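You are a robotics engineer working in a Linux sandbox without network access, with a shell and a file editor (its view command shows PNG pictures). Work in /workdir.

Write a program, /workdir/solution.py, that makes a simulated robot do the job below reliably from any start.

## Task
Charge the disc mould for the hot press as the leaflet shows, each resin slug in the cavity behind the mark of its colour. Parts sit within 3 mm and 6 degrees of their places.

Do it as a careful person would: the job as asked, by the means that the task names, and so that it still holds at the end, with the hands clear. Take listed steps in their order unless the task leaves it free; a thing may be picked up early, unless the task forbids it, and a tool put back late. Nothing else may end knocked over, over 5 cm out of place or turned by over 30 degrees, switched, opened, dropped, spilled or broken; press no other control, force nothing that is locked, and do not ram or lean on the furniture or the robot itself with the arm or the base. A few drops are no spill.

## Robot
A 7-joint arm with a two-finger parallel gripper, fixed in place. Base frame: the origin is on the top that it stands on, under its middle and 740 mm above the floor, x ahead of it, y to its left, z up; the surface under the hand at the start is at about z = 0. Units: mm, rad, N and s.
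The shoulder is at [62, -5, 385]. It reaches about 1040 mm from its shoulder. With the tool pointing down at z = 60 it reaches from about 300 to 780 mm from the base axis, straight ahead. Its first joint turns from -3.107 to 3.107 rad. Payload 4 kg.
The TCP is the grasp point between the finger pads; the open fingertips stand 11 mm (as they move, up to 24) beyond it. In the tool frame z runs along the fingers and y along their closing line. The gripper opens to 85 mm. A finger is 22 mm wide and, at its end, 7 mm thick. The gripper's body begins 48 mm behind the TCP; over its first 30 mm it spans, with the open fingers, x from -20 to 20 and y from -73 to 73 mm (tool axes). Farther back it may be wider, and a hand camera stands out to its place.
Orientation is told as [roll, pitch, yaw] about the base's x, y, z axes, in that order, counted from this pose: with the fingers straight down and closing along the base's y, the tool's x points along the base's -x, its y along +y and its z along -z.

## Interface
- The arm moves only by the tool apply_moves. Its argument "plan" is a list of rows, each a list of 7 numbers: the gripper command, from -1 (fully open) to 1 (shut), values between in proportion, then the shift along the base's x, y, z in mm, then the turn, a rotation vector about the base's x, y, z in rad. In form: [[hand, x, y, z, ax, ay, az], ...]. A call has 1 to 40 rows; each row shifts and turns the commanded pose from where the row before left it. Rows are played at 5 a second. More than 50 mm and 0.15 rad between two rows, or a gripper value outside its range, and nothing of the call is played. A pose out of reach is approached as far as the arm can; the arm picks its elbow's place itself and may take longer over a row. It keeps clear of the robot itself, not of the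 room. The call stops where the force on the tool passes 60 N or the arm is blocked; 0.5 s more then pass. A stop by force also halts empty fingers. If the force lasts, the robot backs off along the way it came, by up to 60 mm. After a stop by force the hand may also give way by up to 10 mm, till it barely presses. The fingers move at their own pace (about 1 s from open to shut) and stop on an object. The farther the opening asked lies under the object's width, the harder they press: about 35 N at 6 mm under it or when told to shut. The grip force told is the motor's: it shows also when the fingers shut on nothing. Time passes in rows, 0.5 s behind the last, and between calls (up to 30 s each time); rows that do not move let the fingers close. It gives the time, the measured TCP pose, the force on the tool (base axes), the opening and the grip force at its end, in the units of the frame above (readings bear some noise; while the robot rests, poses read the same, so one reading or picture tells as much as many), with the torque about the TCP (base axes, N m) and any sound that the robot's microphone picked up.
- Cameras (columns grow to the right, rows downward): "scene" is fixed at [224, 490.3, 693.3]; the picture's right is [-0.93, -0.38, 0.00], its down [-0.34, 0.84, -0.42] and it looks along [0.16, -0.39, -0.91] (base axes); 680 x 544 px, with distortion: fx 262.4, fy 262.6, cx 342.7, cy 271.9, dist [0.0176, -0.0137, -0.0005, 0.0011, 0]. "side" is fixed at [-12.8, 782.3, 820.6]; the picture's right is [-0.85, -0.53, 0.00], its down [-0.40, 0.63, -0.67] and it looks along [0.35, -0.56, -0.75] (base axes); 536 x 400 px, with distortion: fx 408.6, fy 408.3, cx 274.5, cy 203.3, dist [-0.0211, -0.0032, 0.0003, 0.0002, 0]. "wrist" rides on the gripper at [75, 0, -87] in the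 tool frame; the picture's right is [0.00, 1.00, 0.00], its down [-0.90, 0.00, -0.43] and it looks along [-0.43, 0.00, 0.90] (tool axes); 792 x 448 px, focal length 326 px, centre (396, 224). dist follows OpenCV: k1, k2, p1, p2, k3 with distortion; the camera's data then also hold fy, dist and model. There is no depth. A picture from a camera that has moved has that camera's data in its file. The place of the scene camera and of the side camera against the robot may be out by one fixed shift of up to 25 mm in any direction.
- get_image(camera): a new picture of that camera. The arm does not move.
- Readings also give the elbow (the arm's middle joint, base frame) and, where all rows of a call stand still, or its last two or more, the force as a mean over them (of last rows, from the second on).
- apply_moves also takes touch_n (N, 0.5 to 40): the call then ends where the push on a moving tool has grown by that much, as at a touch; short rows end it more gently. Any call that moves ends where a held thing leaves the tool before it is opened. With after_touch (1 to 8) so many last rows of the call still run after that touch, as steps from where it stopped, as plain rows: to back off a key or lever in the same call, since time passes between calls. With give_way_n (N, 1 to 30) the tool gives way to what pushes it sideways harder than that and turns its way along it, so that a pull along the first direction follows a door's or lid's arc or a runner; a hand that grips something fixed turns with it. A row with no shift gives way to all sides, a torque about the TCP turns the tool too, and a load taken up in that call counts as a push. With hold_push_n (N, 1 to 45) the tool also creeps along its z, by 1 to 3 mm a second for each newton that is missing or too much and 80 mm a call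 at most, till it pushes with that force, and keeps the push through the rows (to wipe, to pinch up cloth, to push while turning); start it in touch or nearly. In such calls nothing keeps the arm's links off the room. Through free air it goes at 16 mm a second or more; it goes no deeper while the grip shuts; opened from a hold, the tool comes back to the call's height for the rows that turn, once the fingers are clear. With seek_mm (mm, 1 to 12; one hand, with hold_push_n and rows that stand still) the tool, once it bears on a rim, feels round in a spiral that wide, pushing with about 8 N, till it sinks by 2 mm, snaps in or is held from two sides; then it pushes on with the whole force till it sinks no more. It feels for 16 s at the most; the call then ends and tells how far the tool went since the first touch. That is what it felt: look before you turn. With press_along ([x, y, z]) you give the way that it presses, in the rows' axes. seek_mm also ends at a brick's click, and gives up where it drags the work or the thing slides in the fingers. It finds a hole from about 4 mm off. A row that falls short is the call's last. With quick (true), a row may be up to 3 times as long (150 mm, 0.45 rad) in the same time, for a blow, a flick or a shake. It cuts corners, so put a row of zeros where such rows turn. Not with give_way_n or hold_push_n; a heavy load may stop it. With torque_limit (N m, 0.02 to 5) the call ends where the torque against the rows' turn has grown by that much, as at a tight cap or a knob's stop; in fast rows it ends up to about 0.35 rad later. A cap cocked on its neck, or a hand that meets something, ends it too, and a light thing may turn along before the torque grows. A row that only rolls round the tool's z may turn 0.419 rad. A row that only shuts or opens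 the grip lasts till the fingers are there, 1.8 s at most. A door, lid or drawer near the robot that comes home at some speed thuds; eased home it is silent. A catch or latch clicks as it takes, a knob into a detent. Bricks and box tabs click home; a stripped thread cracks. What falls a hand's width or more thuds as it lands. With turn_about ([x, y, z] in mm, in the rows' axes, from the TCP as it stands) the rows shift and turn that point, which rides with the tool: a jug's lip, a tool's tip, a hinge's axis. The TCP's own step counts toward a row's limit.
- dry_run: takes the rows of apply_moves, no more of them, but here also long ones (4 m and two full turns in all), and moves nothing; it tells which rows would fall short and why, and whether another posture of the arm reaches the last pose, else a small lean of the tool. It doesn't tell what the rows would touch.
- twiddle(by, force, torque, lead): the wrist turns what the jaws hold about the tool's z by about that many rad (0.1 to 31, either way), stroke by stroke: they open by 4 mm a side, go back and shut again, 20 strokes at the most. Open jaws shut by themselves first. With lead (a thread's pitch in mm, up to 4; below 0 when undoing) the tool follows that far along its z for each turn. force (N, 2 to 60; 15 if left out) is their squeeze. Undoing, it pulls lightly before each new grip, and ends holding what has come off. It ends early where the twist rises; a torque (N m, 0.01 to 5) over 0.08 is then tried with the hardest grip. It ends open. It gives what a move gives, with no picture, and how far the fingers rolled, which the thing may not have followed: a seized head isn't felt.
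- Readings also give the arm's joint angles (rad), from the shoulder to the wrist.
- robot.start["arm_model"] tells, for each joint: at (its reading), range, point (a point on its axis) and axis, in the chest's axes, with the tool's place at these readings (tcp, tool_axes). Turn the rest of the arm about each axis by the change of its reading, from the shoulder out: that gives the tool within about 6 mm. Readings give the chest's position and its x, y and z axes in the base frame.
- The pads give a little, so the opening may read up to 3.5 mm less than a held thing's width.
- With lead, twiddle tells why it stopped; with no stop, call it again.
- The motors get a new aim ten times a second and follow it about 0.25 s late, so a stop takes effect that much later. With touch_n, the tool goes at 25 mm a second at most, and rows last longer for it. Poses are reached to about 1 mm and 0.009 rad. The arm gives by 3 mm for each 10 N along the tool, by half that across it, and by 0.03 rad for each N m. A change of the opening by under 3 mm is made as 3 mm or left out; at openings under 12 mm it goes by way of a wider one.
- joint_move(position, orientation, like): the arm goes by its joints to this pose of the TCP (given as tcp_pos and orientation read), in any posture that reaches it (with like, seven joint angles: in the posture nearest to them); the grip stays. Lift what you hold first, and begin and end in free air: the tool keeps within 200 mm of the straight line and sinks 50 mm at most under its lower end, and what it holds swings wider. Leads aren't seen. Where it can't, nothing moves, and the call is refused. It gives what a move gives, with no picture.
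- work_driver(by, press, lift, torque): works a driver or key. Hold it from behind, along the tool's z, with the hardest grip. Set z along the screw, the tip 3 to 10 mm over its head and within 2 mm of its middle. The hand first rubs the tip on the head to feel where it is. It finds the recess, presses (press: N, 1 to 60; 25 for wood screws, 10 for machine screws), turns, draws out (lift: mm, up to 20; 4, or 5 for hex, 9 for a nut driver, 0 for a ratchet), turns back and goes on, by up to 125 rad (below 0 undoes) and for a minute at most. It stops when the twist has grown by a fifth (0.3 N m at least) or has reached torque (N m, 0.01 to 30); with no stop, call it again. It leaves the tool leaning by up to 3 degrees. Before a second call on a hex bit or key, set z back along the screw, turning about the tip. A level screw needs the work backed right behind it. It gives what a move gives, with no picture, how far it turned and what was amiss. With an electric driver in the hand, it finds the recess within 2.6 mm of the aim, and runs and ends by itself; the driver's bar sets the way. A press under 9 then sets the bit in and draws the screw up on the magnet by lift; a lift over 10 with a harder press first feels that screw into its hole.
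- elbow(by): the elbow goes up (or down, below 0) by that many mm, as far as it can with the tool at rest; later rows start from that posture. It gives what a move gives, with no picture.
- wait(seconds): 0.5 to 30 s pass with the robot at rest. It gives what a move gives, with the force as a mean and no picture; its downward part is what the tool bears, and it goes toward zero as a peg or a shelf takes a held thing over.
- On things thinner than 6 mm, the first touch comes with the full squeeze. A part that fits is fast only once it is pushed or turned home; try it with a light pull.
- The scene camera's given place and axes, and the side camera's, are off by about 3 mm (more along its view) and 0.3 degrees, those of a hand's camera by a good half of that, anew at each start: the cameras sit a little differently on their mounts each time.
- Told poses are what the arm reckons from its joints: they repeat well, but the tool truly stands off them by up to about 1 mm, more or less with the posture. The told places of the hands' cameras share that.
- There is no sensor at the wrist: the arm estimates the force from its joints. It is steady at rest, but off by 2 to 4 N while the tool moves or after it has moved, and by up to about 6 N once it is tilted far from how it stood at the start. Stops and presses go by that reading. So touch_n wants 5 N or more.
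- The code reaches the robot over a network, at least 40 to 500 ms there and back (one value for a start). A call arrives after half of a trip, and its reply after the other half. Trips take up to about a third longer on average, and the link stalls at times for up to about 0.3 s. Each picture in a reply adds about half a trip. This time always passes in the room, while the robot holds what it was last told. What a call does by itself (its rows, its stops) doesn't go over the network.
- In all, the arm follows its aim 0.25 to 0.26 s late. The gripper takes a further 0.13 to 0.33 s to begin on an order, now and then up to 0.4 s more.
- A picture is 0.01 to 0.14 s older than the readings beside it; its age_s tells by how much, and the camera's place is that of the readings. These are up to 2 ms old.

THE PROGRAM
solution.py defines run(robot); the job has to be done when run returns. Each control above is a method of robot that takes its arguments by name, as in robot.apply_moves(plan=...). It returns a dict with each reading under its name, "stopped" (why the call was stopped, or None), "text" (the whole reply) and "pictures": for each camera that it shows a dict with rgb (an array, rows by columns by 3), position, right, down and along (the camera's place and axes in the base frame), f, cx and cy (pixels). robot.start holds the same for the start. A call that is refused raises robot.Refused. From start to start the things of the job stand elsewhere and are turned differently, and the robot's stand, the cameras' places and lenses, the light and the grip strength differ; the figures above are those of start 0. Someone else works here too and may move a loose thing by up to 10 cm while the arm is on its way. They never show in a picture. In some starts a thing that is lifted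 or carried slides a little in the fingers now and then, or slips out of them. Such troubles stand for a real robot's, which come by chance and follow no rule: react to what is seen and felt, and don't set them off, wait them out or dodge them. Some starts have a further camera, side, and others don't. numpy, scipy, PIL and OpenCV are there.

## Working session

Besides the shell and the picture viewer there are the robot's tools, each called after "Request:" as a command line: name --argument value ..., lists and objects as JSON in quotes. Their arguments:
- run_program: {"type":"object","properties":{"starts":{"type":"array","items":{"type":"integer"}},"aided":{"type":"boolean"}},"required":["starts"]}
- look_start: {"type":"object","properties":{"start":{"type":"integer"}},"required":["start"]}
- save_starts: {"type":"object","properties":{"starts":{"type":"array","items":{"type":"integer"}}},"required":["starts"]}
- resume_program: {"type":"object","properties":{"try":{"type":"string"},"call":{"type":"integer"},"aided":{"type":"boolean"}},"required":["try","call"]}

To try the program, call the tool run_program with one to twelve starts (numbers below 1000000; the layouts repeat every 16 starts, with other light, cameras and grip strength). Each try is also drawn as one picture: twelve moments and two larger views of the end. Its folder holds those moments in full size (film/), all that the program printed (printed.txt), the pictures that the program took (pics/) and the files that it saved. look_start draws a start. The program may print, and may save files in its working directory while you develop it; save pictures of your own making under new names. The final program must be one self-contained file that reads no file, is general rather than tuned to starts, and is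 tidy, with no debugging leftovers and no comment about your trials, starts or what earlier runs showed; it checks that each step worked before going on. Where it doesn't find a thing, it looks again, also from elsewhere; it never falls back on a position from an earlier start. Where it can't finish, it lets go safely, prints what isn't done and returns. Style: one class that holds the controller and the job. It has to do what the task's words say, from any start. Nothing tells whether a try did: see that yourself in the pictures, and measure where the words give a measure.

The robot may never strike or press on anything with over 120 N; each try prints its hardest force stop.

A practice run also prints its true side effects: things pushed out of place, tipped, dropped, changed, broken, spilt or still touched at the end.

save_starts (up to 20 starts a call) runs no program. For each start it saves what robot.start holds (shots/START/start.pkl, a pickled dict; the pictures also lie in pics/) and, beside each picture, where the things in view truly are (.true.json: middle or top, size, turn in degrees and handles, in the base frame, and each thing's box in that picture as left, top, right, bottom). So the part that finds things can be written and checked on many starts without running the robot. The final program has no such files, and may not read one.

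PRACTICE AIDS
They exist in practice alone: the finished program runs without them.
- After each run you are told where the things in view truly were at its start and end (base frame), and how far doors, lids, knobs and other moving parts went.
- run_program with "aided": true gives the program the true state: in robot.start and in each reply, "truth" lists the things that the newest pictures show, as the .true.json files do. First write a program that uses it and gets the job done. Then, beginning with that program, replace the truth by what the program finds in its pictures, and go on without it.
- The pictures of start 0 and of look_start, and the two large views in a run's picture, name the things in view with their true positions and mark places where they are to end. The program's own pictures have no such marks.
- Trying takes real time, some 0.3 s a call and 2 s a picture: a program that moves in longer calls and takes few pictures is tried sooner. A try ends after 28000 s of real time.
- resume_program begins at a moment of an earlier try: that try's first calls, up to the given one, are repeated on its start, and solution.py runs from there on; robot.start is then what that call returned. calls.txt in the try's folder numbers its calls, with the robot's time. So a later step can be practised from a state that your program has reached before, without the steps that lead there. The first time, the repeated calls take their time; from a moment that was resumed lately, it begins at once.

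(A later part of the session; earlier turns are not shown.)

```bash
cd /workdir && sed -n 420,800p solution.py
```

```text
            rated.append((1.2 * score + 3 - rank if rank < likely else score, thing.pose))
        thing.pose = max(rated, key=lambda entry: entry[0])[1]

    def fit_leaning(self, plate, views):
        """Fits a plate that may lean on something, and so seem farther away or nearer than it is."""
        believed = plate.pose
        sight = np.mean([view.told[:3, 3] for view in views], axis=0) - believed[:3, 3]
        shifts = np.array([depth * sight / norm(sight) + (x, y, 0)
                           for depth, x, y in product(range(-24, 25, 3), (-3, 0, 3), (-3, 0, 3))])
        level = self.frame(believed[:3, 3], np.arctan2(believed[1, 0], believed[0, 0]) * UP)
        poses = [level @ self.frame(turn=(0, pitch, 0)) @ self.frame(turn=(roll, 0, 0))
                 for pitch, roll in product(np.linspace(-0.4, 0.4, 9), np.linspace(-0.8, 0.8, 9))]
        self.best_fit(plate, [believed] + self.scan(plate, poses, shifts, views)[:4], 0, views, ANYHOW, 4)

    def find_pads(self, view):
        """A first correction of the camera's place on its mount, from where the open fingers show."""
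        shifts = np.array(list(product(np.arange(-7.5, 7.6, 0.75), repeat=3))) @ view.tool[:3, :3].T
        best = shifts[self.agreement(view.tool, self.pad_edges(), view, shifts).argmax()]
        self.mount = self.frame(-best @ view.told[:3, :3])

    def colour(self, points, views, things=None):
        """The middling colour of these points in the views that show them, or None."""
        seen = [self.sample(view.image, self.project(view, points)[None])[0][self.shows(view, points, things)]
                for view in views]
        return np.median(np.vstack(seen), axis=0) if sum(map(len, seen)) > 2 else None

    def own_colour(self, thing, views):
        """The colour of what faces up on a part; its sides mirror the surroundings."""
        if thing.kind not in ROUND:
            spots = [(x, y, thing.top) for x in range(-80, 81, 20) for y in (-20, 20)]
        elif abs(thing.pose[2, 2]) > 0.6:
            spots = [(x, y, thing.top * np.sign(thing.pose[2, 2])) for x, y in product((-6, 0, 6), repeat=2)]
        else:
            spots = [(x, y, z) for x, y, *_ in self.circle(14.5, 0) for z in (-5, 2) if thing.pose[2, :2] @ (x, y) > 9]
        return self.colour(self.apply(thing.pose, spots), views, self.present(thing) + [thing])

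    def top_view(self, views, masks, height, corner, shape):
        """The edges that the views agree on at a height, as a map of 2 mm squares."""
        squares = np.array([[2.0, 0, corner[0]], [0, 2.0, corner[1]], [0, 0, height], [0, 0, 1]])
        total, count = np.zeros((*shape[::-1], 2), np.float32), np.zeros(shape[::-1], np.float32)
        for view, mask in zip(views, masks):
            lens = np.array([[view.f, 0, view.centre[0]], [0, view.f, view.centre[1]], [0, 0, 1]])
            warp = lens @ inv(self.camera(view))[:3] @ squares
            image, valid = (cv2.warpPerspective(layer, warp, shape, flags=cv2.INTER_LINEAR | cv2.WARP_INVERSE_MAP)
                            for layer in (view.image, mask))
            depth = warp[2, 0] * np.arange(shape[0]) + warp[2, 1] * np.arange(shape[1])[:, None] + warp[2, 2]
            valid = np.float32(valid * (depth > 50) * np.clip(2.5 - depth / 300, 0, 1))
            total += self.edge_field(image, 2 * view.faint) * valid[..., None]
            count += valid
        return total / np.maximum(count, min(len(views), 1.5))[..., None]

    def candidates(self, outlines, heights, views, count):
        """The places where one of the level outlines shows best: (index of the outline, place)."""
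        masks = [view.clear.copy() for view in views]
        for (view, mask), thing in product(zip(views, masks), self.present()):
            if thing.kind in ("stand", "leaflet") + ROUND:
                for body in thing.solids:
                    between = [body.corners * share + body.corners[::-1] * (1 - share) for share in (1, 0.8, 0.6)]
                    self.blank(view, mask, self.apply(thing.pose, np.vstack(between)), 3)
            else:
                for pixel in self.trace(thing.pose, self.visible_edges(thing, view), view)[1]:
                    cv2.circle(mask, tuple(int(round(value)) for value in pixel), 3, 0, -1)
        eyes = np.array([view.told[:2, 3] for view in views])
        corner = np.maximum(eyes.min(0) - 450, (-100, -900))
        shape = tuple(int(size) for size in (np.minimum(eyes.max(0) + 450, (900, 1000)) - corner) / 2)
        half = int(np.abs(np.vstack(outlines)[:, :2]).max() / 2) + 2
        best, which = np.zeros(shape[::-1], np.float32), np.zeros(shape[::-1], int)
        for level, height in enumerate(heights):
            edges = cv2.copyMakeBorder(self.top_view(views, masks, height, corner, shape), *[half] * 4, cv2.BORDER_CONSTANT)
            for index, outline in enumerate(outlines):
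                stencil = np.zeros((2 * half + 1, 2 * half + 1, 2), np.float32)
                x, y, _, dx, dy = outline.T[:5]
                cells = np.rint(y / 2).astype(int) + half, np.rint(x / 2).astype(int) + half
                np.add.at(stencil, cells, np.c_[dy * dy - dx * dx, -2 * dx * dy] / len(outline))
                score = cv2.matchTemplate(edges, cv2.GaussianBlur(stencil, (0, 0), 0.6), cv2.TM_CCORR)
                which[score > best] = level * len(outlines) + index
                best = np.maximum(best, score)
        for _ in range(count):
            _, score, _, (column, row) = cv2.minMaxLoc(best)
            if score < 0.12:
                return
            level, index = divmod(which[row, column], len(outlines))
            yield index, np.array([corner[0] + 2 * column, corner[1] + 2 * row, heights[level]])
            cv2.circle(best, (column, row), 11, 0, -1)

    @staticmethod
    def plate_kind(colour):
        red, green, blue = colour / colour.max()
        return "block" if blue > 0.7 else "plate" if green < 0.55 else "liner"

    def find_flat(self, thing, views, heights, sway=RESTING):
        """Looks for a board or plate whose top is at one of these heights."""
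        turns = np.radians(np.arange(0, 360 if thing.kind == "bolster" else 180, 3.0))
        face = np.vstack([thing.rim, thing.edges[np.abs(thing.edges[:, 2] - thing.top) < 2]])
        spins = [self.frame(turn=turn * UP) for turn in turns]
        outlines = [np.c_[self.apply(spin, face[:, :3]), self.apply(spin, face[:, 3:6])] for spin in spins]
        trial, found, best = self.model(thing.kind), None, 0.5
        for index, place in self.candidates(outlines, heights, views, 5):
            trial.pose = self.frame(place - thing.top * UP, turns[index] * UP)
            self.fit([trial], views, sway, 6)
            if sway is ANYHOW and 0.25 < self.match(trial, views) < 0.8:
                self.fit_leaning(trial, views)
            colour, score = self.own_colour(trial, views), self.match(trial, views)
            if thing.kind in HEIGHT and (colour is None or self.plate_kind(colour) != thing.kind):
                continue
            if score > best:
                found, best = trial.pose, score
        thing.pose = found

    def scan(self, thing, poses, shifts, views):
        """These poses, each with the shift that suits it, in the order in which the pictures bear them out."""
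        results = []
        for thing.pose in poses:
            total, count = self.evidence(thing, views, shifts)
            total -= 0.08 * norm(shifts, axis=1)
            results.append((0.2 * count - total.max(), self.moved(thing.pose, shifts[total.argmax()])))
        return [pose for _, pose in sorted(results, key=lambda result: result[0])]

    def find_leaflet(self, views):
        """The leaflet stands behind the bolster; it only matters as something to keep clear of."""
        behind = self.bolster.pose @ self.frame((0, 230, -BOLSTER_HEIGHT))
        shifts = np.array(list(product(range(-90, 91, 4), range(-90, 91, 4), [0])))
        poses = [self.moved(behind, 0, np.radians(turn) * UP) for turn in range(-10, 11)]
        self.leaflet.pose = self.scan(self.leaflet, poses, shifts, views)[0]
        self.fit([self.leaflet], views, LEVEL)

    def mark_for(self, colour):
        """The cavity whose mark is most like this colour."""
        def shade(rgb):
            return np.r_[(rgb - rgb.mean()) / (rgb.max() + 0.15), 0.3 * rgb.mean()]
        return int(np.argmin([norm(shade(colour) - shade(mark)) for mark in self.marks]))

    def looks_like(self, part, colour):
        if colour is None:
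            return False
        if part.kind not in ROUND:
            return self.plate_kind(colour) == part.kind
        steel = colour.min() > 0.7 * colour.max() and colour.mean() > 0.42
        return steel if part.kind == "punch" else not steel and part.cavity in (None, self.mark_for(colour))

    def could_rest(self, part):
        """Whether a round part could lie like this: not within other things, on the leaflet or over a cavity."""
        middle, ends = part.pose[None, :3, 3], self.apply(part.pose, np.outer((-1, 1), part.top * UP))
        if self.block.pose is not None:
            x, y, _ = self.apply(inv(self.block.pose), middle[0])
            if np.hypot(np.subtract(CAVITIES, x), y).min() < 14:
                return False
        return (self.gap(middle, self.present()) > 5 and self.gap(ends, self.present()) > -5
                and self.ground(middle)[0] <= self.ground(middle, self.leaflet)[0])

    def identify(self, place, views):
        """The slug or punch, standing or lying, that explains best what shows at a place."""
        views = sorted((view for view in views if self.shows(view, place[None] + 5 * UP)[0]),
                       key=lambda view: norm(view.told[:3, 3] - place))[:4]
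        shifts = np.array(list(product(np.arange(-10, 11, 2.0), np.arange(-10, 11, 2.0), [0])))
        ground = self.ground(np.array(self.circle(22, 0))[:, :3] + place)
        base = place * (1, 1, 0) + np.percentile(ground, 40) * UP
        found, best = None, -np.inf
        for kind, tilt, step, height, sway, doubt in ATTITUDES:
            trial = self.model(kind)
            poses = [self.frame(base + height * UP, np.radians(heading) * UP) @ self.frame(turn=(0, np.radians(tilt), 0))
                     for heading in range(0, 360, step)]
            trial.pose = self.scan(trial, poses, shifts, views)[0]
            if sway is not ANYHOW:
                trial.pose[2, 3] = self.ground(trial.pose[:3, 3])[0] + height
            self.fit([trial], views, sway, 4)
            (total, count), colour = self.evidence(trial, views), self.own_colour(trial, views)
            if not self.looks_like(trial, colour) or not self.could_rest(trial):
                continue
            score = total[0] - 0.45 * count - (0 if sway is ANYHOW and np.ptp(ground) > 2 else doubt)
            if total[0] > 0.44 * max(count, 30) and score > best:
                found, best = trial, score
                found.sway, found.cavity = sway, self.mark_for(colour) if kind == "slug" else None
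        return found

    @staticmethod
    def adopt(found, parts):
        """Takes what was found for the first of these parts that it could be."""
        for part in parts if found else ():
            if part.kind == found.kind and found.cavity in (None, part.cavity):
                part.pose, part.sway = found.pose, found.sway
                return

    def find_round(self, views, heights):
        """Looks for the slugs and punches whose places aren't known."""
        rings = [np.array(self.circle(WIDTH[kind] / 2, 0)) for kind in ROUND]
        for _, place in self.candidates(rings, heights, views, 20):
            lost = [part for part in self.parts if part.kind in ROUND and part.pose is None]
            if not lost:
                return
            if any(thing.kind in ROUND and norm(thing.pose[:2, 3] - place[:2]) < 25 for thing in self.present()):
                continue
            self.adopt(self.identify(place, views), lost)

    def read_marks(self, views):
        spots = np.array([(x, MARKS_ROW + y, 0) for x in (-7, 0, 7) for y in (-2, 2)], float)
        marks = [self.colour(self.apply(self.bolster.pose, spots + (x, 0, 0)), views) for x in CAVITIES]
        return [] if any(mark is None for mark in marks) else marks

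    # ------------------------------------------------------------------ moving

    def take(self, reply):
        """Takes over the readings of a reply."""
        self.reply = reply
        self.tool = self.frame(reply["tcp_pos"])
        self.tool[:3, :3] = Rotation.from_euler("xyz", reply["orientation"]).as_matrix() @ TOOL_DOWN
        if self.held:
            self.held.pose = self.tool @ self.grasp

    def rows(self, poses, step, turn):
        rows, start = [], self.aim
        for pose in poses:
            change = self.change(start, pose)
            count = int(max(norm(change[:3]) / step, norm(change[3:]) / turn)) + 1
            rows += [[self.command, *(change / count).tolist()]] * count
            start = pose
        return rows

    def move(self, poses, step=30.0, **options):
        """Goes straight from pose to pose; tells whether it got to the last one."""
        rows = self.rows(poses, step, 0.12)
        for first in range(0, len(rows), 40):
            self.take(self.robot.apply_moves(plan=rows[first:first + 40], **options))
            if self.reply["stopped"]:
                self.aim = self.tool
                return False
        miss = self.change(poses[-1], self.tool)
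        arrived = norm(miss[:3]) < 8 and norm(miss[3:]) < 0.05
        self.aim = poses[-1] if arrived else self.tool
        return arrived

    def rise(self, height, **options):
        return self.move([self.moved(self.aim, height * UP)], 15, **options)

    def open_to(self, opening):
        self.command = float(np.clip(1 - opening / 42.5, -1, 1))
        self.take(self.robot.apply_moves(plan=[[self.command, 0, 0, 0, 0, 0, 0]] * 2))

    def settle(self):
        """Lets the arm come to rest, and draws the sum of the rows towards where it does rest."""
        self.take(self.robot.wait(seconds=0.5))
        self.aim = self.moved(self.aim, *(0.6 * self.change(self.aim, self.tool)).reshape(2, 3))

    def look(self):
        self.settle()
        return self.make_view(self.robot.get_image(camera="wrist")["pictures"]["wrist"], self.reply["grip_width"])

    def posture(self, pose):
        """A tool pose as the arm feels it: the wrist's bearing and radius, the TCP's height,
        the tool's lean (sideways, outward), and its roll away from camera-outward."""
        wrist = pose[:3, 3] - HAND_LENGTH * pose[:3, 2] - self.shoulder
        bearing = np.arctan2(wrist[1], wrist[0])
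        axes = self.frame(turn=-bearing * UP)[:3, :3] @ pose[:3, :3] @ CAMERA_OUTWARD
        lean = np.array([-axes[1, 2], axes[0, 2]])
        lean *= np.arctan2(norm(lean), axes[2, 2]) / (norm(lean) + 1e-12)
        roll = np.arctan2(axes[1, 0] - axes[0, 1], axes[0, 0] + axes[1, 1])
        return np.array([bearing, norm(wrist[:2]), pose[2, 3], *lean, roll])

    def pose_at(self, posture):
        bearing, radius, height, side, outward, roll = posture
        pose = self.frame(turn=bearing * UP) @ self.frame((radius, 0, 0), (side, outward, 0)) @ self.frame(turn=roll * UP)
        pose[:3, :3] = pose[:3, :3] @ CAMERA_OUTWARD
        pose[:2, 3] += self.shoulder[:2] + HAND_LENGTH * pose[:2, 2]
        pose[2, 3] = height
        return pose

    def joints(self, pose):
        """Roughly the joint angles that reach a pose with the elbow up; None out of reach."""
        bearing, radius = self.posture(pose)[:2]
        rise = pose[2, 3] - HAND_LENGTH * pose[2, 2] - self.shoulder[2]
        span = np.hypot(radius, rise)
        if not WRIST_RANGE[0] - 8 < span < WRIST_RANGE[1] + 8:
            return None
        shoulder = np.arctan2(radius, rise) - np.arccos((UPPER_ARM ** 2 + span ** 2 - FOREARM ** 2) / (2 * UPPER_ARM * span))
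        elbow = np.arccos((span ** 2 - UPPER_ARM ** 2 - FOREARM ** 2) / (2 * UPPER_ARM * FOREARM))
        forearm = self.frame(turn=bearing * UP) @ self.frame(turn=(0, shoulder + elbow - np.pi, 0))
        axes = forearm[:3, :3].T @ pose[:3, :3] @ CAMERA_OUTWARD
        swivel = np.arctan(axes[1, 2] / (axes[0, 2] + 1e-9))
        bend = np.arctan2(axes[0, 2] * np.cos(swivel) + axes[1, 2] * np.sin(swivel), axes[2, 2])
        twist = np.arctan2(axes[1, 0] - axes[0, 1], axes[0, 0] + axes[1, 1])
        return np.array([bearing, shoulder, 0, elbow, swivel, bend, twist - swivel])

    def strain(self, pose):
        """How awkward a pose is for the arm; infinite where it can't be held."""
        _, radius, _, side, outward, roll = self.posture(pose)
        lean = np.hypot(side, outward)
        span = np.hypot(radius, pose[2, 3] - HAND_LENGTH * pose[2, 2] - self.shoulder[2])
        if lean > 1.0 or abs(roll) > 2.95 or not WRIST_RANGE[0] < span < WRIST_RANGE[1]:
            return np.inf
        joints = self.joints(pose)
        if abs(joints[5]) > 1.9 or abs(joints[6]) > 2.95 and abs(joints[5]) > 0.25:
            return np.inf
        cramp = max(0, WRIST_RANGE[0] + 20 - span, span + 25 - WRIST_RANGE[1])
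        return 0.3 * roll ** 2 + 2 * lean + cramp / 12 + 2 * max(0, abs(joints[6]) - 2.4) * min(1, 4 * abs(joints[5]))

    def room(self, points, things):
        """The least distance from the points to the things and to the top that they stand on."""
        return self.gap(points, things, min(30, points[:, 2].min()))

    def clearance(self, pose, opening, things):
        return self.room(self.apply(pose, np.vstack(self.hand(round(opening)))), things)

    def route(self, start, end, opening, part=None, grasp=None):
        """Poses that swing the tool round the arm's axis from start to end, as low as is safe."""
        def safe(pose):
            away = [norm(self.change(stop, pose) * (1, 1, 0, 100, 100, 100)) for stop in (start, end)]
            rising = away[0] < 1 and pose[2, 3] > start[2, 3]
            need = 0.5 + min(away) / 4
            return self.joints(pose) is not None and (rising or self.clearance(pose, opening, things) > min(12, need) and (
                part is None or self.room(self.apply(pose @ grasp, part.skin), things) > min(margin, need)))

        things = self.present(part)
        margin = 28 if part and part.kind not in ROUND else 12  # a plate's ends sink far if it swings
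        first, last = self.posture(start), self.posture(end)
        for height, radius in ((0, 999), (115, 999), (150, 999), (200, 999), (200, 450), (270, 450), (370, 400)):
            lifted = [np.r_[ends[:2], max(ends[2], min(height, 200)), ends[3:]] for ends in (first, last)]
            inner = [np.r_[ends[0], min(ends[1], radius), max(ends[2], height), ends[3:]] for ends in lifted]
            corners, path = [first, lifted[0], inner[0], inner[1], lifted[1], last], []
            for a, b in zip(corners, corners[1:]):
                count = 2 * int(np.ceil(norm((b - a) * (max(a[1], b[1]), 1, 1, 300, 300, 220)) / 40 - 1e-6))
                path += [self.pose_at(a + (b - a) * (i + 1) / count) for i in range(count)]
            if all(map(safe, path)):
                return path[1::2] or [end]
        return None

    def feasible(self, legs):
        """Asks the robot whether it could follow these legs from where it stands."""
        stride = sum(map(len, legs)) // (36 - len(legs)) + 1
        poses = [pose for leg in legs for pose in leg[::-stride][::-1]]
        try:
            text = self.robot.dry_run(plan=self.rows(poses, 4000, 7))["text"]
        except self.robot.Refused:
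            return False
        return "short" not in text

    def swing(self, pose):
        """Goes by the joints to a pose, ending with the elbow up."""
        joints = self.joints(pose)
        if joints is None:
            return False
        try:
            self.take(self.robot.joint_move(
                position=pose[:3, 3].tolist(), like=np.clip(joints, -3, 3).tolist(),
                orientation=Rotation.from_matrix(pose[:3, :3] @ TOOL_DOWN).as_euler("xyz").tolist()))
        except self.robot.Refused:
            return False
        self.aim = self.tool if self.reply["stopped"] else pose
        return not self.reply["stopped"]

    def unwind(self):
        """Puts the elbow back up and the wrist straight where they have wandered off."""
        joints, wanted = np.array(self.reply["joint angles"]), self.joints(self.aim)
        if wanted is not None and (abs(joints[2]) > 0.45 or abs(joints[4] - wanted[4]) > 1.5):
            self.swing(self.aim)

    def travel(self, end):
        opening = max(self.reply["grip_width"], 42.5 * (1 - self.command))
        path = self.route(self.aim, end, opening, self.held, self.grasp)
        return path is not None and self.move(path, 25 if self.held else 45)

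    def viewpoint(self, place, aside, distance):
        """A tool pose from which the camera sees a place from one side, or None."""
        bearing = np.arctan2(*(place - self.shoulder)[1::-1])
        for extra, lean in product((0, 50, 110), (0, 0.15, -0.15, 0.3, -0.3, 0.45, -0.45, 0.6)):
            axes = self.frame(turn=bearing * UP)[:3, :3] @ self.frame(turn=(0, lean, 0))[:3, :3] @ CAMERA_OUTWARD
            pose = self.frame(place + axes @ (0, aside, -distance - extra))
            pose[:3, :3] = axes
            if self.strain(pose) < 2.2 and self.clearance(pose, 85, self.present()) > 25:
                return pose
        return None

    def inspect(self, place, distance=130.0):
        """Close pictures of a place from two sides."""
        poses = [self.viewpoint(place, aside, distance) for aside in (-55, 55)]
        poses = sorted((pose for pose in poses if pose is not None), key=lambda pose: norm(pose[:3, 3] - self.aim[:3, 3]))
        views, self.command = [], -1.0
        for pose in poses:
            if self.travel(pose):
                self.unwind()
                views.append(self.look())
        return views
```

```bash
cd /workdir && sed -n 800,1130p solution.py
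```

```text
        return views

    def survey(self, height=0.0):
        """Pictures of the whole top, taken from above everything that stands on it."""
        poses = [self.frame(np.add(place, height * UP), np.radians(heading) * UP) @ self.frame(turn=(0, np.radians(tilt), 0))
                 for place, heading, tilt in SURVEY]
        for pose in poses:
            pose[:3, :3] = pose[:3, :3] @ TOOL_DOWN
        self.command = -1.0
        if self.leaflet.pose is None:
            self.rise(max(0, 370 - self.aim[2, 3]))
            self.swing(poses[0])
            self.find_pads(self.look())
        else:
            self.travel(poses[0])
            self.unwind()
        views = []
        for pose in poses:
            self.move([pose], 45)
            views.append(self.look())
        return views

    # ------------------------------------------------------------------ choosing grips

    def seat(self, part):
        """Where a part belongs in the mould."""
        if part.kind in ROUND:
            height = SEAT[part.kind] - SEAT["block"] - self.block.top + part.top
            return self.block.pose @ self.frame((CAVITIES[part.cavity], 0, height))
        return self.bolster.pose @ self.frame((0, 0, SEAT[part.kind] + part.top))

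    def grips(self, part, final):
        """The ways to hold a part across its y axis: (cost, the tool's pose in the part's axes)."""
        def grip(anchor, tilt, depth):
            pose = self.frame(anchor, (0, tilt, 0))
            pose[:3, :3] = pose[:3, :3] @ TOOL_DOWN
            return pose @ self.frame((depth - self.fingertip(WIDTH[part.kind])) * UP)

        if part.kind in ROUND:
            for tilt in np.radians(np.arange(-24, 25, 8) if final else np.arange(-170, 181, 10)):
                cost = 4 * abs(tilt) if final else 0.5 * abs(tilt)
                if part.kind == "punch":
                    yield cost, grip((0, 0, 10), tilt, 8) if abs(tilt) < 1.8 else grip((0, 0, -7), tilt, 5)
                elif abs(tilt) < 1.6:
                    yield 1.5 * cost, grip((0, 0, 4), tilt, max(5.5 - 10 * abs(np.sin(tilt)), 1 if final else 5))
            return
        offsets, per_mm, dips = {"liner": ((15, 30, 45), 0.07, (10, 6.5, 2)), "block": ((15, 30), 0.15, (20, 13)),
                                 "plate": ((8, 18, 30), 0.12, (16, 8, 5))}[part.kind]
        offsets += () if final else (60, 75, 88)
        for offset, tilt, (rank, dip) in product((0, *offsets, *np.negative(offsets)),
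                                                 np.radians(np.arange(-40, 41, 8)), enumerate(dips)):
            depth = (dip - 11 * abs(np.sin(tilt))) / np.cos(tilt)
            if dip > 13 * abs(np.sin(tilt)):
                pose = grip((offset, 0, part.top), tilt, depth)
                x, _, z = self.apply(inv(pose), (PINS[0], 0, part.top)) - CAMERA_PLACE
                unseen = 0 if part.kind == "block" else 20 * max(0, np.arctan2(x, z) - 0.03) + 10 * max(0, -tilt - 0.3)
                yield per_mm * abs(offset) + 2 * abs(tilt) + 4 * rank + unseen, pose

    def spins(self, part, pose):
        """The poses that a part at this pose can't be told from, the first with a level y axis."""
        if part.kind not in ROUND:
            return [pose, pose @ self.frame(turn=np.pi * UP)]
        if part.kind == "slug" and pose[2, 2] < 0:
            pose = pose @ self.frame(turn=(np.pi, 0, 0))
        level = np.arctan2(pose[2, 1], pose[2, 0])
        return [pose @ self.frame(turn=(level + turn) * UP) for turn in np.radians(np.arange(0, 360, 15))]

    @staticmethod
    def retreat(pose):
        """The steepest way up that keeps the fingers beside what lies between them."""
        way = UP - pose[2, 1] * pose[:3, 1]
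        return way / norm(way)

    def cheapest(self, poses, rate):
        """The three best of these tool poses, by the arm's strain and by what `rate` adds to it."""
        rated = []
        for strain, index in sorted((self.strain(pose), index) for index, pose in enumerate(poses)):
            if strain == np.inf or len(rated) == 3 and strain > rated[-1][0]:
                break
            cost, pose = rate(poses[index])
            if cost < np.inf:
                rated = sorted(rated + [(strain + cost, pose)], key=lambda entry: entry[0])[:3]
        return rated

    def shaft(self, pose, way, openings, things, least):
        """The cost of coming straight down to a pose: infinite with less room than `least`."""
        room = self.clearance(pose, openings[0], things)
        for height in (0, 12, 28, 50, HOVER):
            higher = self.moved(pose, height * way)
            if room < least or self.strain(higher) == np.inf:
                return np.inf
            room = min(room, self.clearance(higher, openings[1], things))
        return 0.5 * max(0, 7 - room) if room >= least else np.inf

    def rate_pick(self, part, pose):
        if abs(pose[2, 1]) > 0.55:
            return np.inf, pose
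        width = WIDTH[part.kind]
        least = -0.5 if part.kind == "liner" and pose[2, 3] < 36 else 1.5
        return 4 * abs(pose[2, 1]) + self.shaft(pose, self.retreat(pose), (width, width + 16), self.present(part), least), pose

    def letting_go(self, part, pose, final):
        """How far above a pose the hand has to let go for want of room; None if that is too high."""
        others, height = self.present(part), 0.0
        most = {"liner": 38.0, "slug": 22.5}.get(part.kind, 0.0) if final else 2.0
        while height <= most:
            room = self.clearance(self.moved(pose, height * UP), WIDTH[part.kind], others)
            if room > 0.95:
                return height
            height += max(0.5, 1 - room)
        return None

    def rate_place(self, part, pose, final):
        height = self.letting_go(part, pose, final) if abs(pose[2, 1]) < 0.2 else None
        if height is None:
            return np.inf, pose
        width, low = WIDTH[part.kind], self.moved(pose, height * UP)
        loose = [thing for thing in self.present(part) if thing is not self.block or part.kind != "slug"]
        return 0.1 * height + self.shaft(low, UP, (width, width + 9), loose, 0.9), pose

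    def above(self, part, pose, final):
        """The pose high over a place from which a held part is taken down to it."""
        return self.moved(pose, (PIN_HEIGHT + 36 - SEAT[part.kind] if final and part.kind not in ROUND else HOVER) * UP)

    def plan(self, part, goals, final):
        """The easiest grip with which the arm can take a part from where it is to one of the goals."""
        order = counter()
        queue = [(cost + 1.5 * part.tries.count((final, index)), next(order), (final, index), grip, None, None)
                 for index, (cost, grip) in enumerate(self.grips(part, final))]
        heapq.heapify(queue)
        starts, ends = self.spins(part, part.pose), [spin for goal in goals for spin in self.spins(part, goal)]
        opening, asked = WIDTH[part.kind], 0
        while queue and asked < 25:
            cost, _, choice, grip, pick, place = heapq.heappop(queue)
            if pick is None:
                picks = self.cheapest([start @ grip for start in starts], lambda pose: self.rate_pick(part, pose))
                places = picks and self.cheapest([end @ grip for end in ends], lambda pose: self.rate_place(part, pose, final))
                for (first, pick), (second, place) in product(picks, places):
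                    heapq.heappush(queue, (cost + first + second, next(order), choice, grip, pick, place))
                continue
            asked += 1
            hover, lifted = self.moved(pick, HOVER * self.retreat(pick)), self.moved(pick, LIFT[part.kind] * UP)
            over = self.above(part, place, final)
            low = self.moved(place, self.letting_go(part, place, final) * UP)
            legs = [self.route(self.aim, hover, opening + 16), [pick], [lifted],
                    self.route(lifted, over, opening, part, inv(grip)), [low], [over]]
            if all(legs) and self.feasible(legs):
                return Item(choice=choice, pick=pick, place=place, goal=place @ inv(grip), final=final, cost=cost)
        return None

    def rests(self, part, tilt):
        """Poses at free places near the charge board in which a round part can be put down, at a tilt."""
        board = self.bolster if self.tray.pose is None else self.tray
        others = [thing for thing in self.present(part) if thing is not self.tray]
        ring, spots = np.array(self.circle(30, 0))[::6, :3], []
        for spot in self.apply(board.pose, list(product(range(-160, 161, 40), range(-240, 241, 40), [0]))):
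            heights = self.ground(np.vstack([ring + spot, spot]), part)
            spot[2] = heights.max()
            if 390 < norm((spot - self.shoulder)[:2]) < 540 and np.ptp(heights) < 1 and spot[2] < 12:
                room = self.gap(spot[None] + 12 * UP, others, 130)
                if room > 50:
                    spots.append((0.1 * norm(spot - board.pose[:3, 3]) - room, len(spots), spot))
        lean = self.frame(turn=(0, np.radians(tilt), 0))
        height = -self.apply(lean, part.corners)[:, 2].min()
        headings = np.arange(8) * np.pi / 4 if tilt % 180 else [0]
        return [self.frame(spot + height * UP, heading * UP) @ lean
                for _, _, spot in sorted(spots)[:8:2] for heading in headings]

    def berths(self, part):
        """Level poses near a plate's own from which it could be taken to the mould, the easiest first."""
        pose, rated = part.pose, []
        level = self.frame(pose[:3, 3] * (1, 1, 0), np.arctan2(pose[1, 0], pose[0, 0]) * UP)
        for shift in ((55, 0), (-55, 0), (90, 0), (-90, 0), (0, 50), (0, -50), (0, 110), (0, -110)):
            berth = level @ self.frame((*shift, 0))
            ground = self.ground(self.apply(berth, part.skin), part).max()
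            part.pose = self.moved(berth, (ground + part.top) * UP)
            plan = self.plan(part, [self.seat(part)], True) if ground < RACK_HEIGHT + 1 else None
            rated += [(plan.cost + 0.1 * norm(shift), part.pose)] if plan else []
        part.pose = pose
        return [berth for _, berth in sorted(rated, key=lambda entry: entry[0])]

    def stroke(self, part, shift):
        """The best tool pose from which the shut fingertips, pressed on a part, can drag it by a shift; or None."""
        def rate(pose):
            return sum(self.shaft(self.moved(pose, share * shift), UP, (0, 0), others, -0.5) for share in (0, 0.5, 1)), pose

        others, tip, poses = self.present(part), self.fingertip(0), []
        # A plate runs straight when it is pulled; 0 and 40 mm from its middle the block has webs, not cavities.
        lead = 40 * round(0.9 * part.pose[:3, 0] @ shift / norm(shift))
        contact = self.apply(part.pose, (lead, 0, part.top))
        if part.kind in ROUND:
            contact = np.r_[part.pose[:2, 3], self.apply(part.pose, part.corners)[:, 2].max()]
        bearing = self.frame(turn=np.arctan2(*(contact - self.shoulder)[1::-1]) * UP)
        for side, outward, roll in product((0, -0.35, 0.35), (0, -0.35, 0.35, 0.7), np.arange(-3, 4) * np.pi / 6):
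            pose = bearing @ self.frame(turn=(side, outward, 0)) @ self.frame(turn=roll * UP)
            pose[:3, :3] = pose[:3, :3] @ CAMERA_OUTWARD
            poses.append(self.moved(pose, contact - tip * pose[:3, 2] + np.abs(pose[2, :2]) @ (11, 7.5) * UP))
        for _, pose in self.cheapest(poses, rate):
            end = self.moved(pose, shift)
            legs = [self.route(self.aim, self.moved(pose, HOVER * UP), 0), [pose], [end], [self.moved(end, HOVER * UP)]]
            if all(legs) and self.feasible(legs):
                return pose
        return None

    def ways_out(self, part):
        """The free ways to drag a part to where it can be gripped, the best first: (shift, pose it should end in)."""
        def blocked(shift):
            return np.sum(self.ground(skin + shift, part) > skin[:, 2] + 2.5)

        pose, rated = part.pose, []
        skin, heading = self.apply(pose, part.skin), np.arctan2(pose[1, 0], pose[0, 0])
        for length, turn in product((35, 70, 110, 160), np.arange(12) * np.pi / 6):
            shift = self.apply(self.frame(turn=(heading + turn) * UP), (length, 0, 0))
            if (any(blocked(share * shift) > blocked(0) for share in np.linspace(0, 1, length // 5))
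                    or self.off_seat(part, pose[:3, 3] + shift) > max(450, self.off_seat(part, pose[:3, 3]))):
                continue
            part.pose, ground = self.moved(pose, shift), self.ground(skin + shift, part)
            if np.ptp(ground) < 1:
                part.pose = self.frame(part.pose[:3, 3] * (1, 1, 0) + (ground[0] + part.top) * UP, heading * UP)
            plan = self.plan(part, [self.seat(part)], True)
            rated += [(plan.cost + 0.05 * length, shift, part.pose)] if plan else []
        part.pose = pose
        return [way[1:] for way in sorted(rated, key=lambda way: way[0])]

    def choose(self, part):
        """A plan that takes a part to its place or, failing that, to where a better grip on it can be had."""
        plan = self.plan(part, [self.seat(part)], True)
        for tilt in (0, 20, 90, 110, 180) if part.kind in ROUND else ():
            plan = plan or self.plan(part, self.rests(part, tilt), False)
        for berth in self.berths(part) if plan is None and part.kind not in ROUND else ():
            plan = plan or self.plan(part, [berth], False)
        return plan

    # ------------------------------------------------------------------ keeping track

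    def find_mould(self):
        """Finds the mould and what stands about, and calibrates the camera on them."""
        flats = [(part, RACK_HEIGHT + HEIGHT[part.kind])
                 for part in (self.block, self.parts[-1], self.parts[0]) if not part.tries]
        flats += [(self.bolster, BOLSTER_HEIGHT), (self.tray, 8), (self.rack, 8)]
        for height in (0, 40, 80):
            views = self.survey(height)
            for thing, top in flats:
                if thing.pose is None:
                    self.find_flat(thing, views, [top], LEVEL)
                    self.fit([known for known, _ in flats if known.pose is not None], views, LEVEL, calibrate=True)
            if self.bolster.pose is None:
                continue
            self.marks = self.marks or self.read_marks(views)
            if self.marks:
                if self.leaflet.pose is None:
                    self.find_leaflet(views)
                self.restack()
                self.search(views, (16, 24, 32, 40))
                if self.follow_mould(self.parts[0], self.inspect(self.bolster.pose[:3, 3], 170)):
                    return
        raise RuntimeError("the bolster and its marks were not found")

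    def restack(self):
        """Lets the parts that are in the mould follow it."""
        for part in self.parts:
            if part.seated:
                part.pose = None if self.bolster.pose is None else self.seat(part)

    def follow_mould(self, part, views):
        """Brings the mould's pose up to date from what guides this part; tells whether it is still there."""
        guide = self.block if part.kind in ROUND else self.bolster
        offset = inv(guide.pose) @ self.bolster.pose
        self.fit([guide], views, LEVEL, 4)
        self.bolster.pose = None if self.is_gone(guide, views) else guide.pose @ offset
        self.restack()
        return self.bolster.pose is not None

    def is_gone(self, thing, views):
        """Whether the pictures would show the thing, and don't."""
        total, count = self.evidence(thing, views)
        return count >= 25 and total[0] < 0.3 * count

    def search(self, views, heights=(16, 24, 32, 40, 50, 62, 76)):
        """Looks in these pictures for the parts whose places aren't known."""
        if not views:
            return
        for part in self.parts:
            if part.pose is None and part.kind not in ROUND:
                self.find_flat(part, views, HEIGHT[part.kind] + np.array([0, 10, 20, 32, 48, 68, 90]), ANYHOW)
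                part.sway = ANYHOW
        if any(part.pose is None and part.kind in ROUND for part in self.parts):
            self.find_round(views, heights)

    def refresh(self, views, place):
        """Brings the loose parts round a place up to date, and looks for those that are gone."""
        for part in self.parts:
            if part.pose is None or part.seated or norm(part.pose[:3, 3] - place) > 140 or self.evidence(part, views)[1] < 25:
                continue
            if part.kind not in ROUND:
                part.pose = self.scan(part, [part.pose], np.arange(-100, 101, 2)[:, None] * part.pose[:3, 0], views)[0]
            self.fit([part], views, part.sway, 4)
            if part.kind not in ROUND and self.match(part, views) < 0.8:
                self.fit_leaning(part, views)
            if self.is_gone(part, views):
                part.pose = None
        self.search(views)

    def cavity_ring(self, cavity, views, depth):
        """How well the pictures show a ring at a depth in a cavity, as far as they see into it."""
        middle = (CAVITIES[cavity], 0)
        ring, total, count = np.array(self.circle(14.9, self.block.top - depth, middle[0])), 0.0, 0
        for view in views:
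            sights = self.apply(inv(self.block.pose), self.camera(view)[:3, 3]) - ring[:, :3]
            at_mouth = ring[:, :2] + depth * sights[:, :2] / sights[:, 2:]
            seen = ring[norm(at_mouth - middle, axis=1) < 15.6 - 0.3 * min(depth, 10)]
            if len(seen):
                total += self.agreement(self.block.pose, seen, view, [(0, 0, 0)])[0]
                count += len(seen)
        return total / max(count, 1)

    def is_seated(self, part, views, mouth_is_clear):
        """Whether the pictures show the part in its place in the mould."""
        seat = part.pose = self.seat(part)
        if part.kind == "slug":
            spots = self.apply(seat, list(product((-3, 0, 3), (-3, 0, 3), [part.top])))
            colour = self.colour(spots, views, self.present(part, self.block, self.parts[0]))
            rim, top, floor = (self.cavity_ring(part.cavity, views, depth) for depth in (0.5, 10, HEIGHT["block"]))
            if not self.looks_like(part, colour):
                return False
            # An empty cavity shows the brass of the liner, which passes for yellow.
            brassy = self.plate_kind(colour) == "liner"
            return rim > (0.7 if mouth_is_clear else 0.78 if brassy else 0.87) and (top > floor - 0.2 or not brassy)
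        self.fit([part], views, (3, 3, 3, 0.02, 0.02, 0.03), 3)
        error = self.change(seat, part.pose)
        return (self.match(part, views) > 0.5 and norm(error[:3]) < (5 if part.kind == "punch" else 2.8)
```

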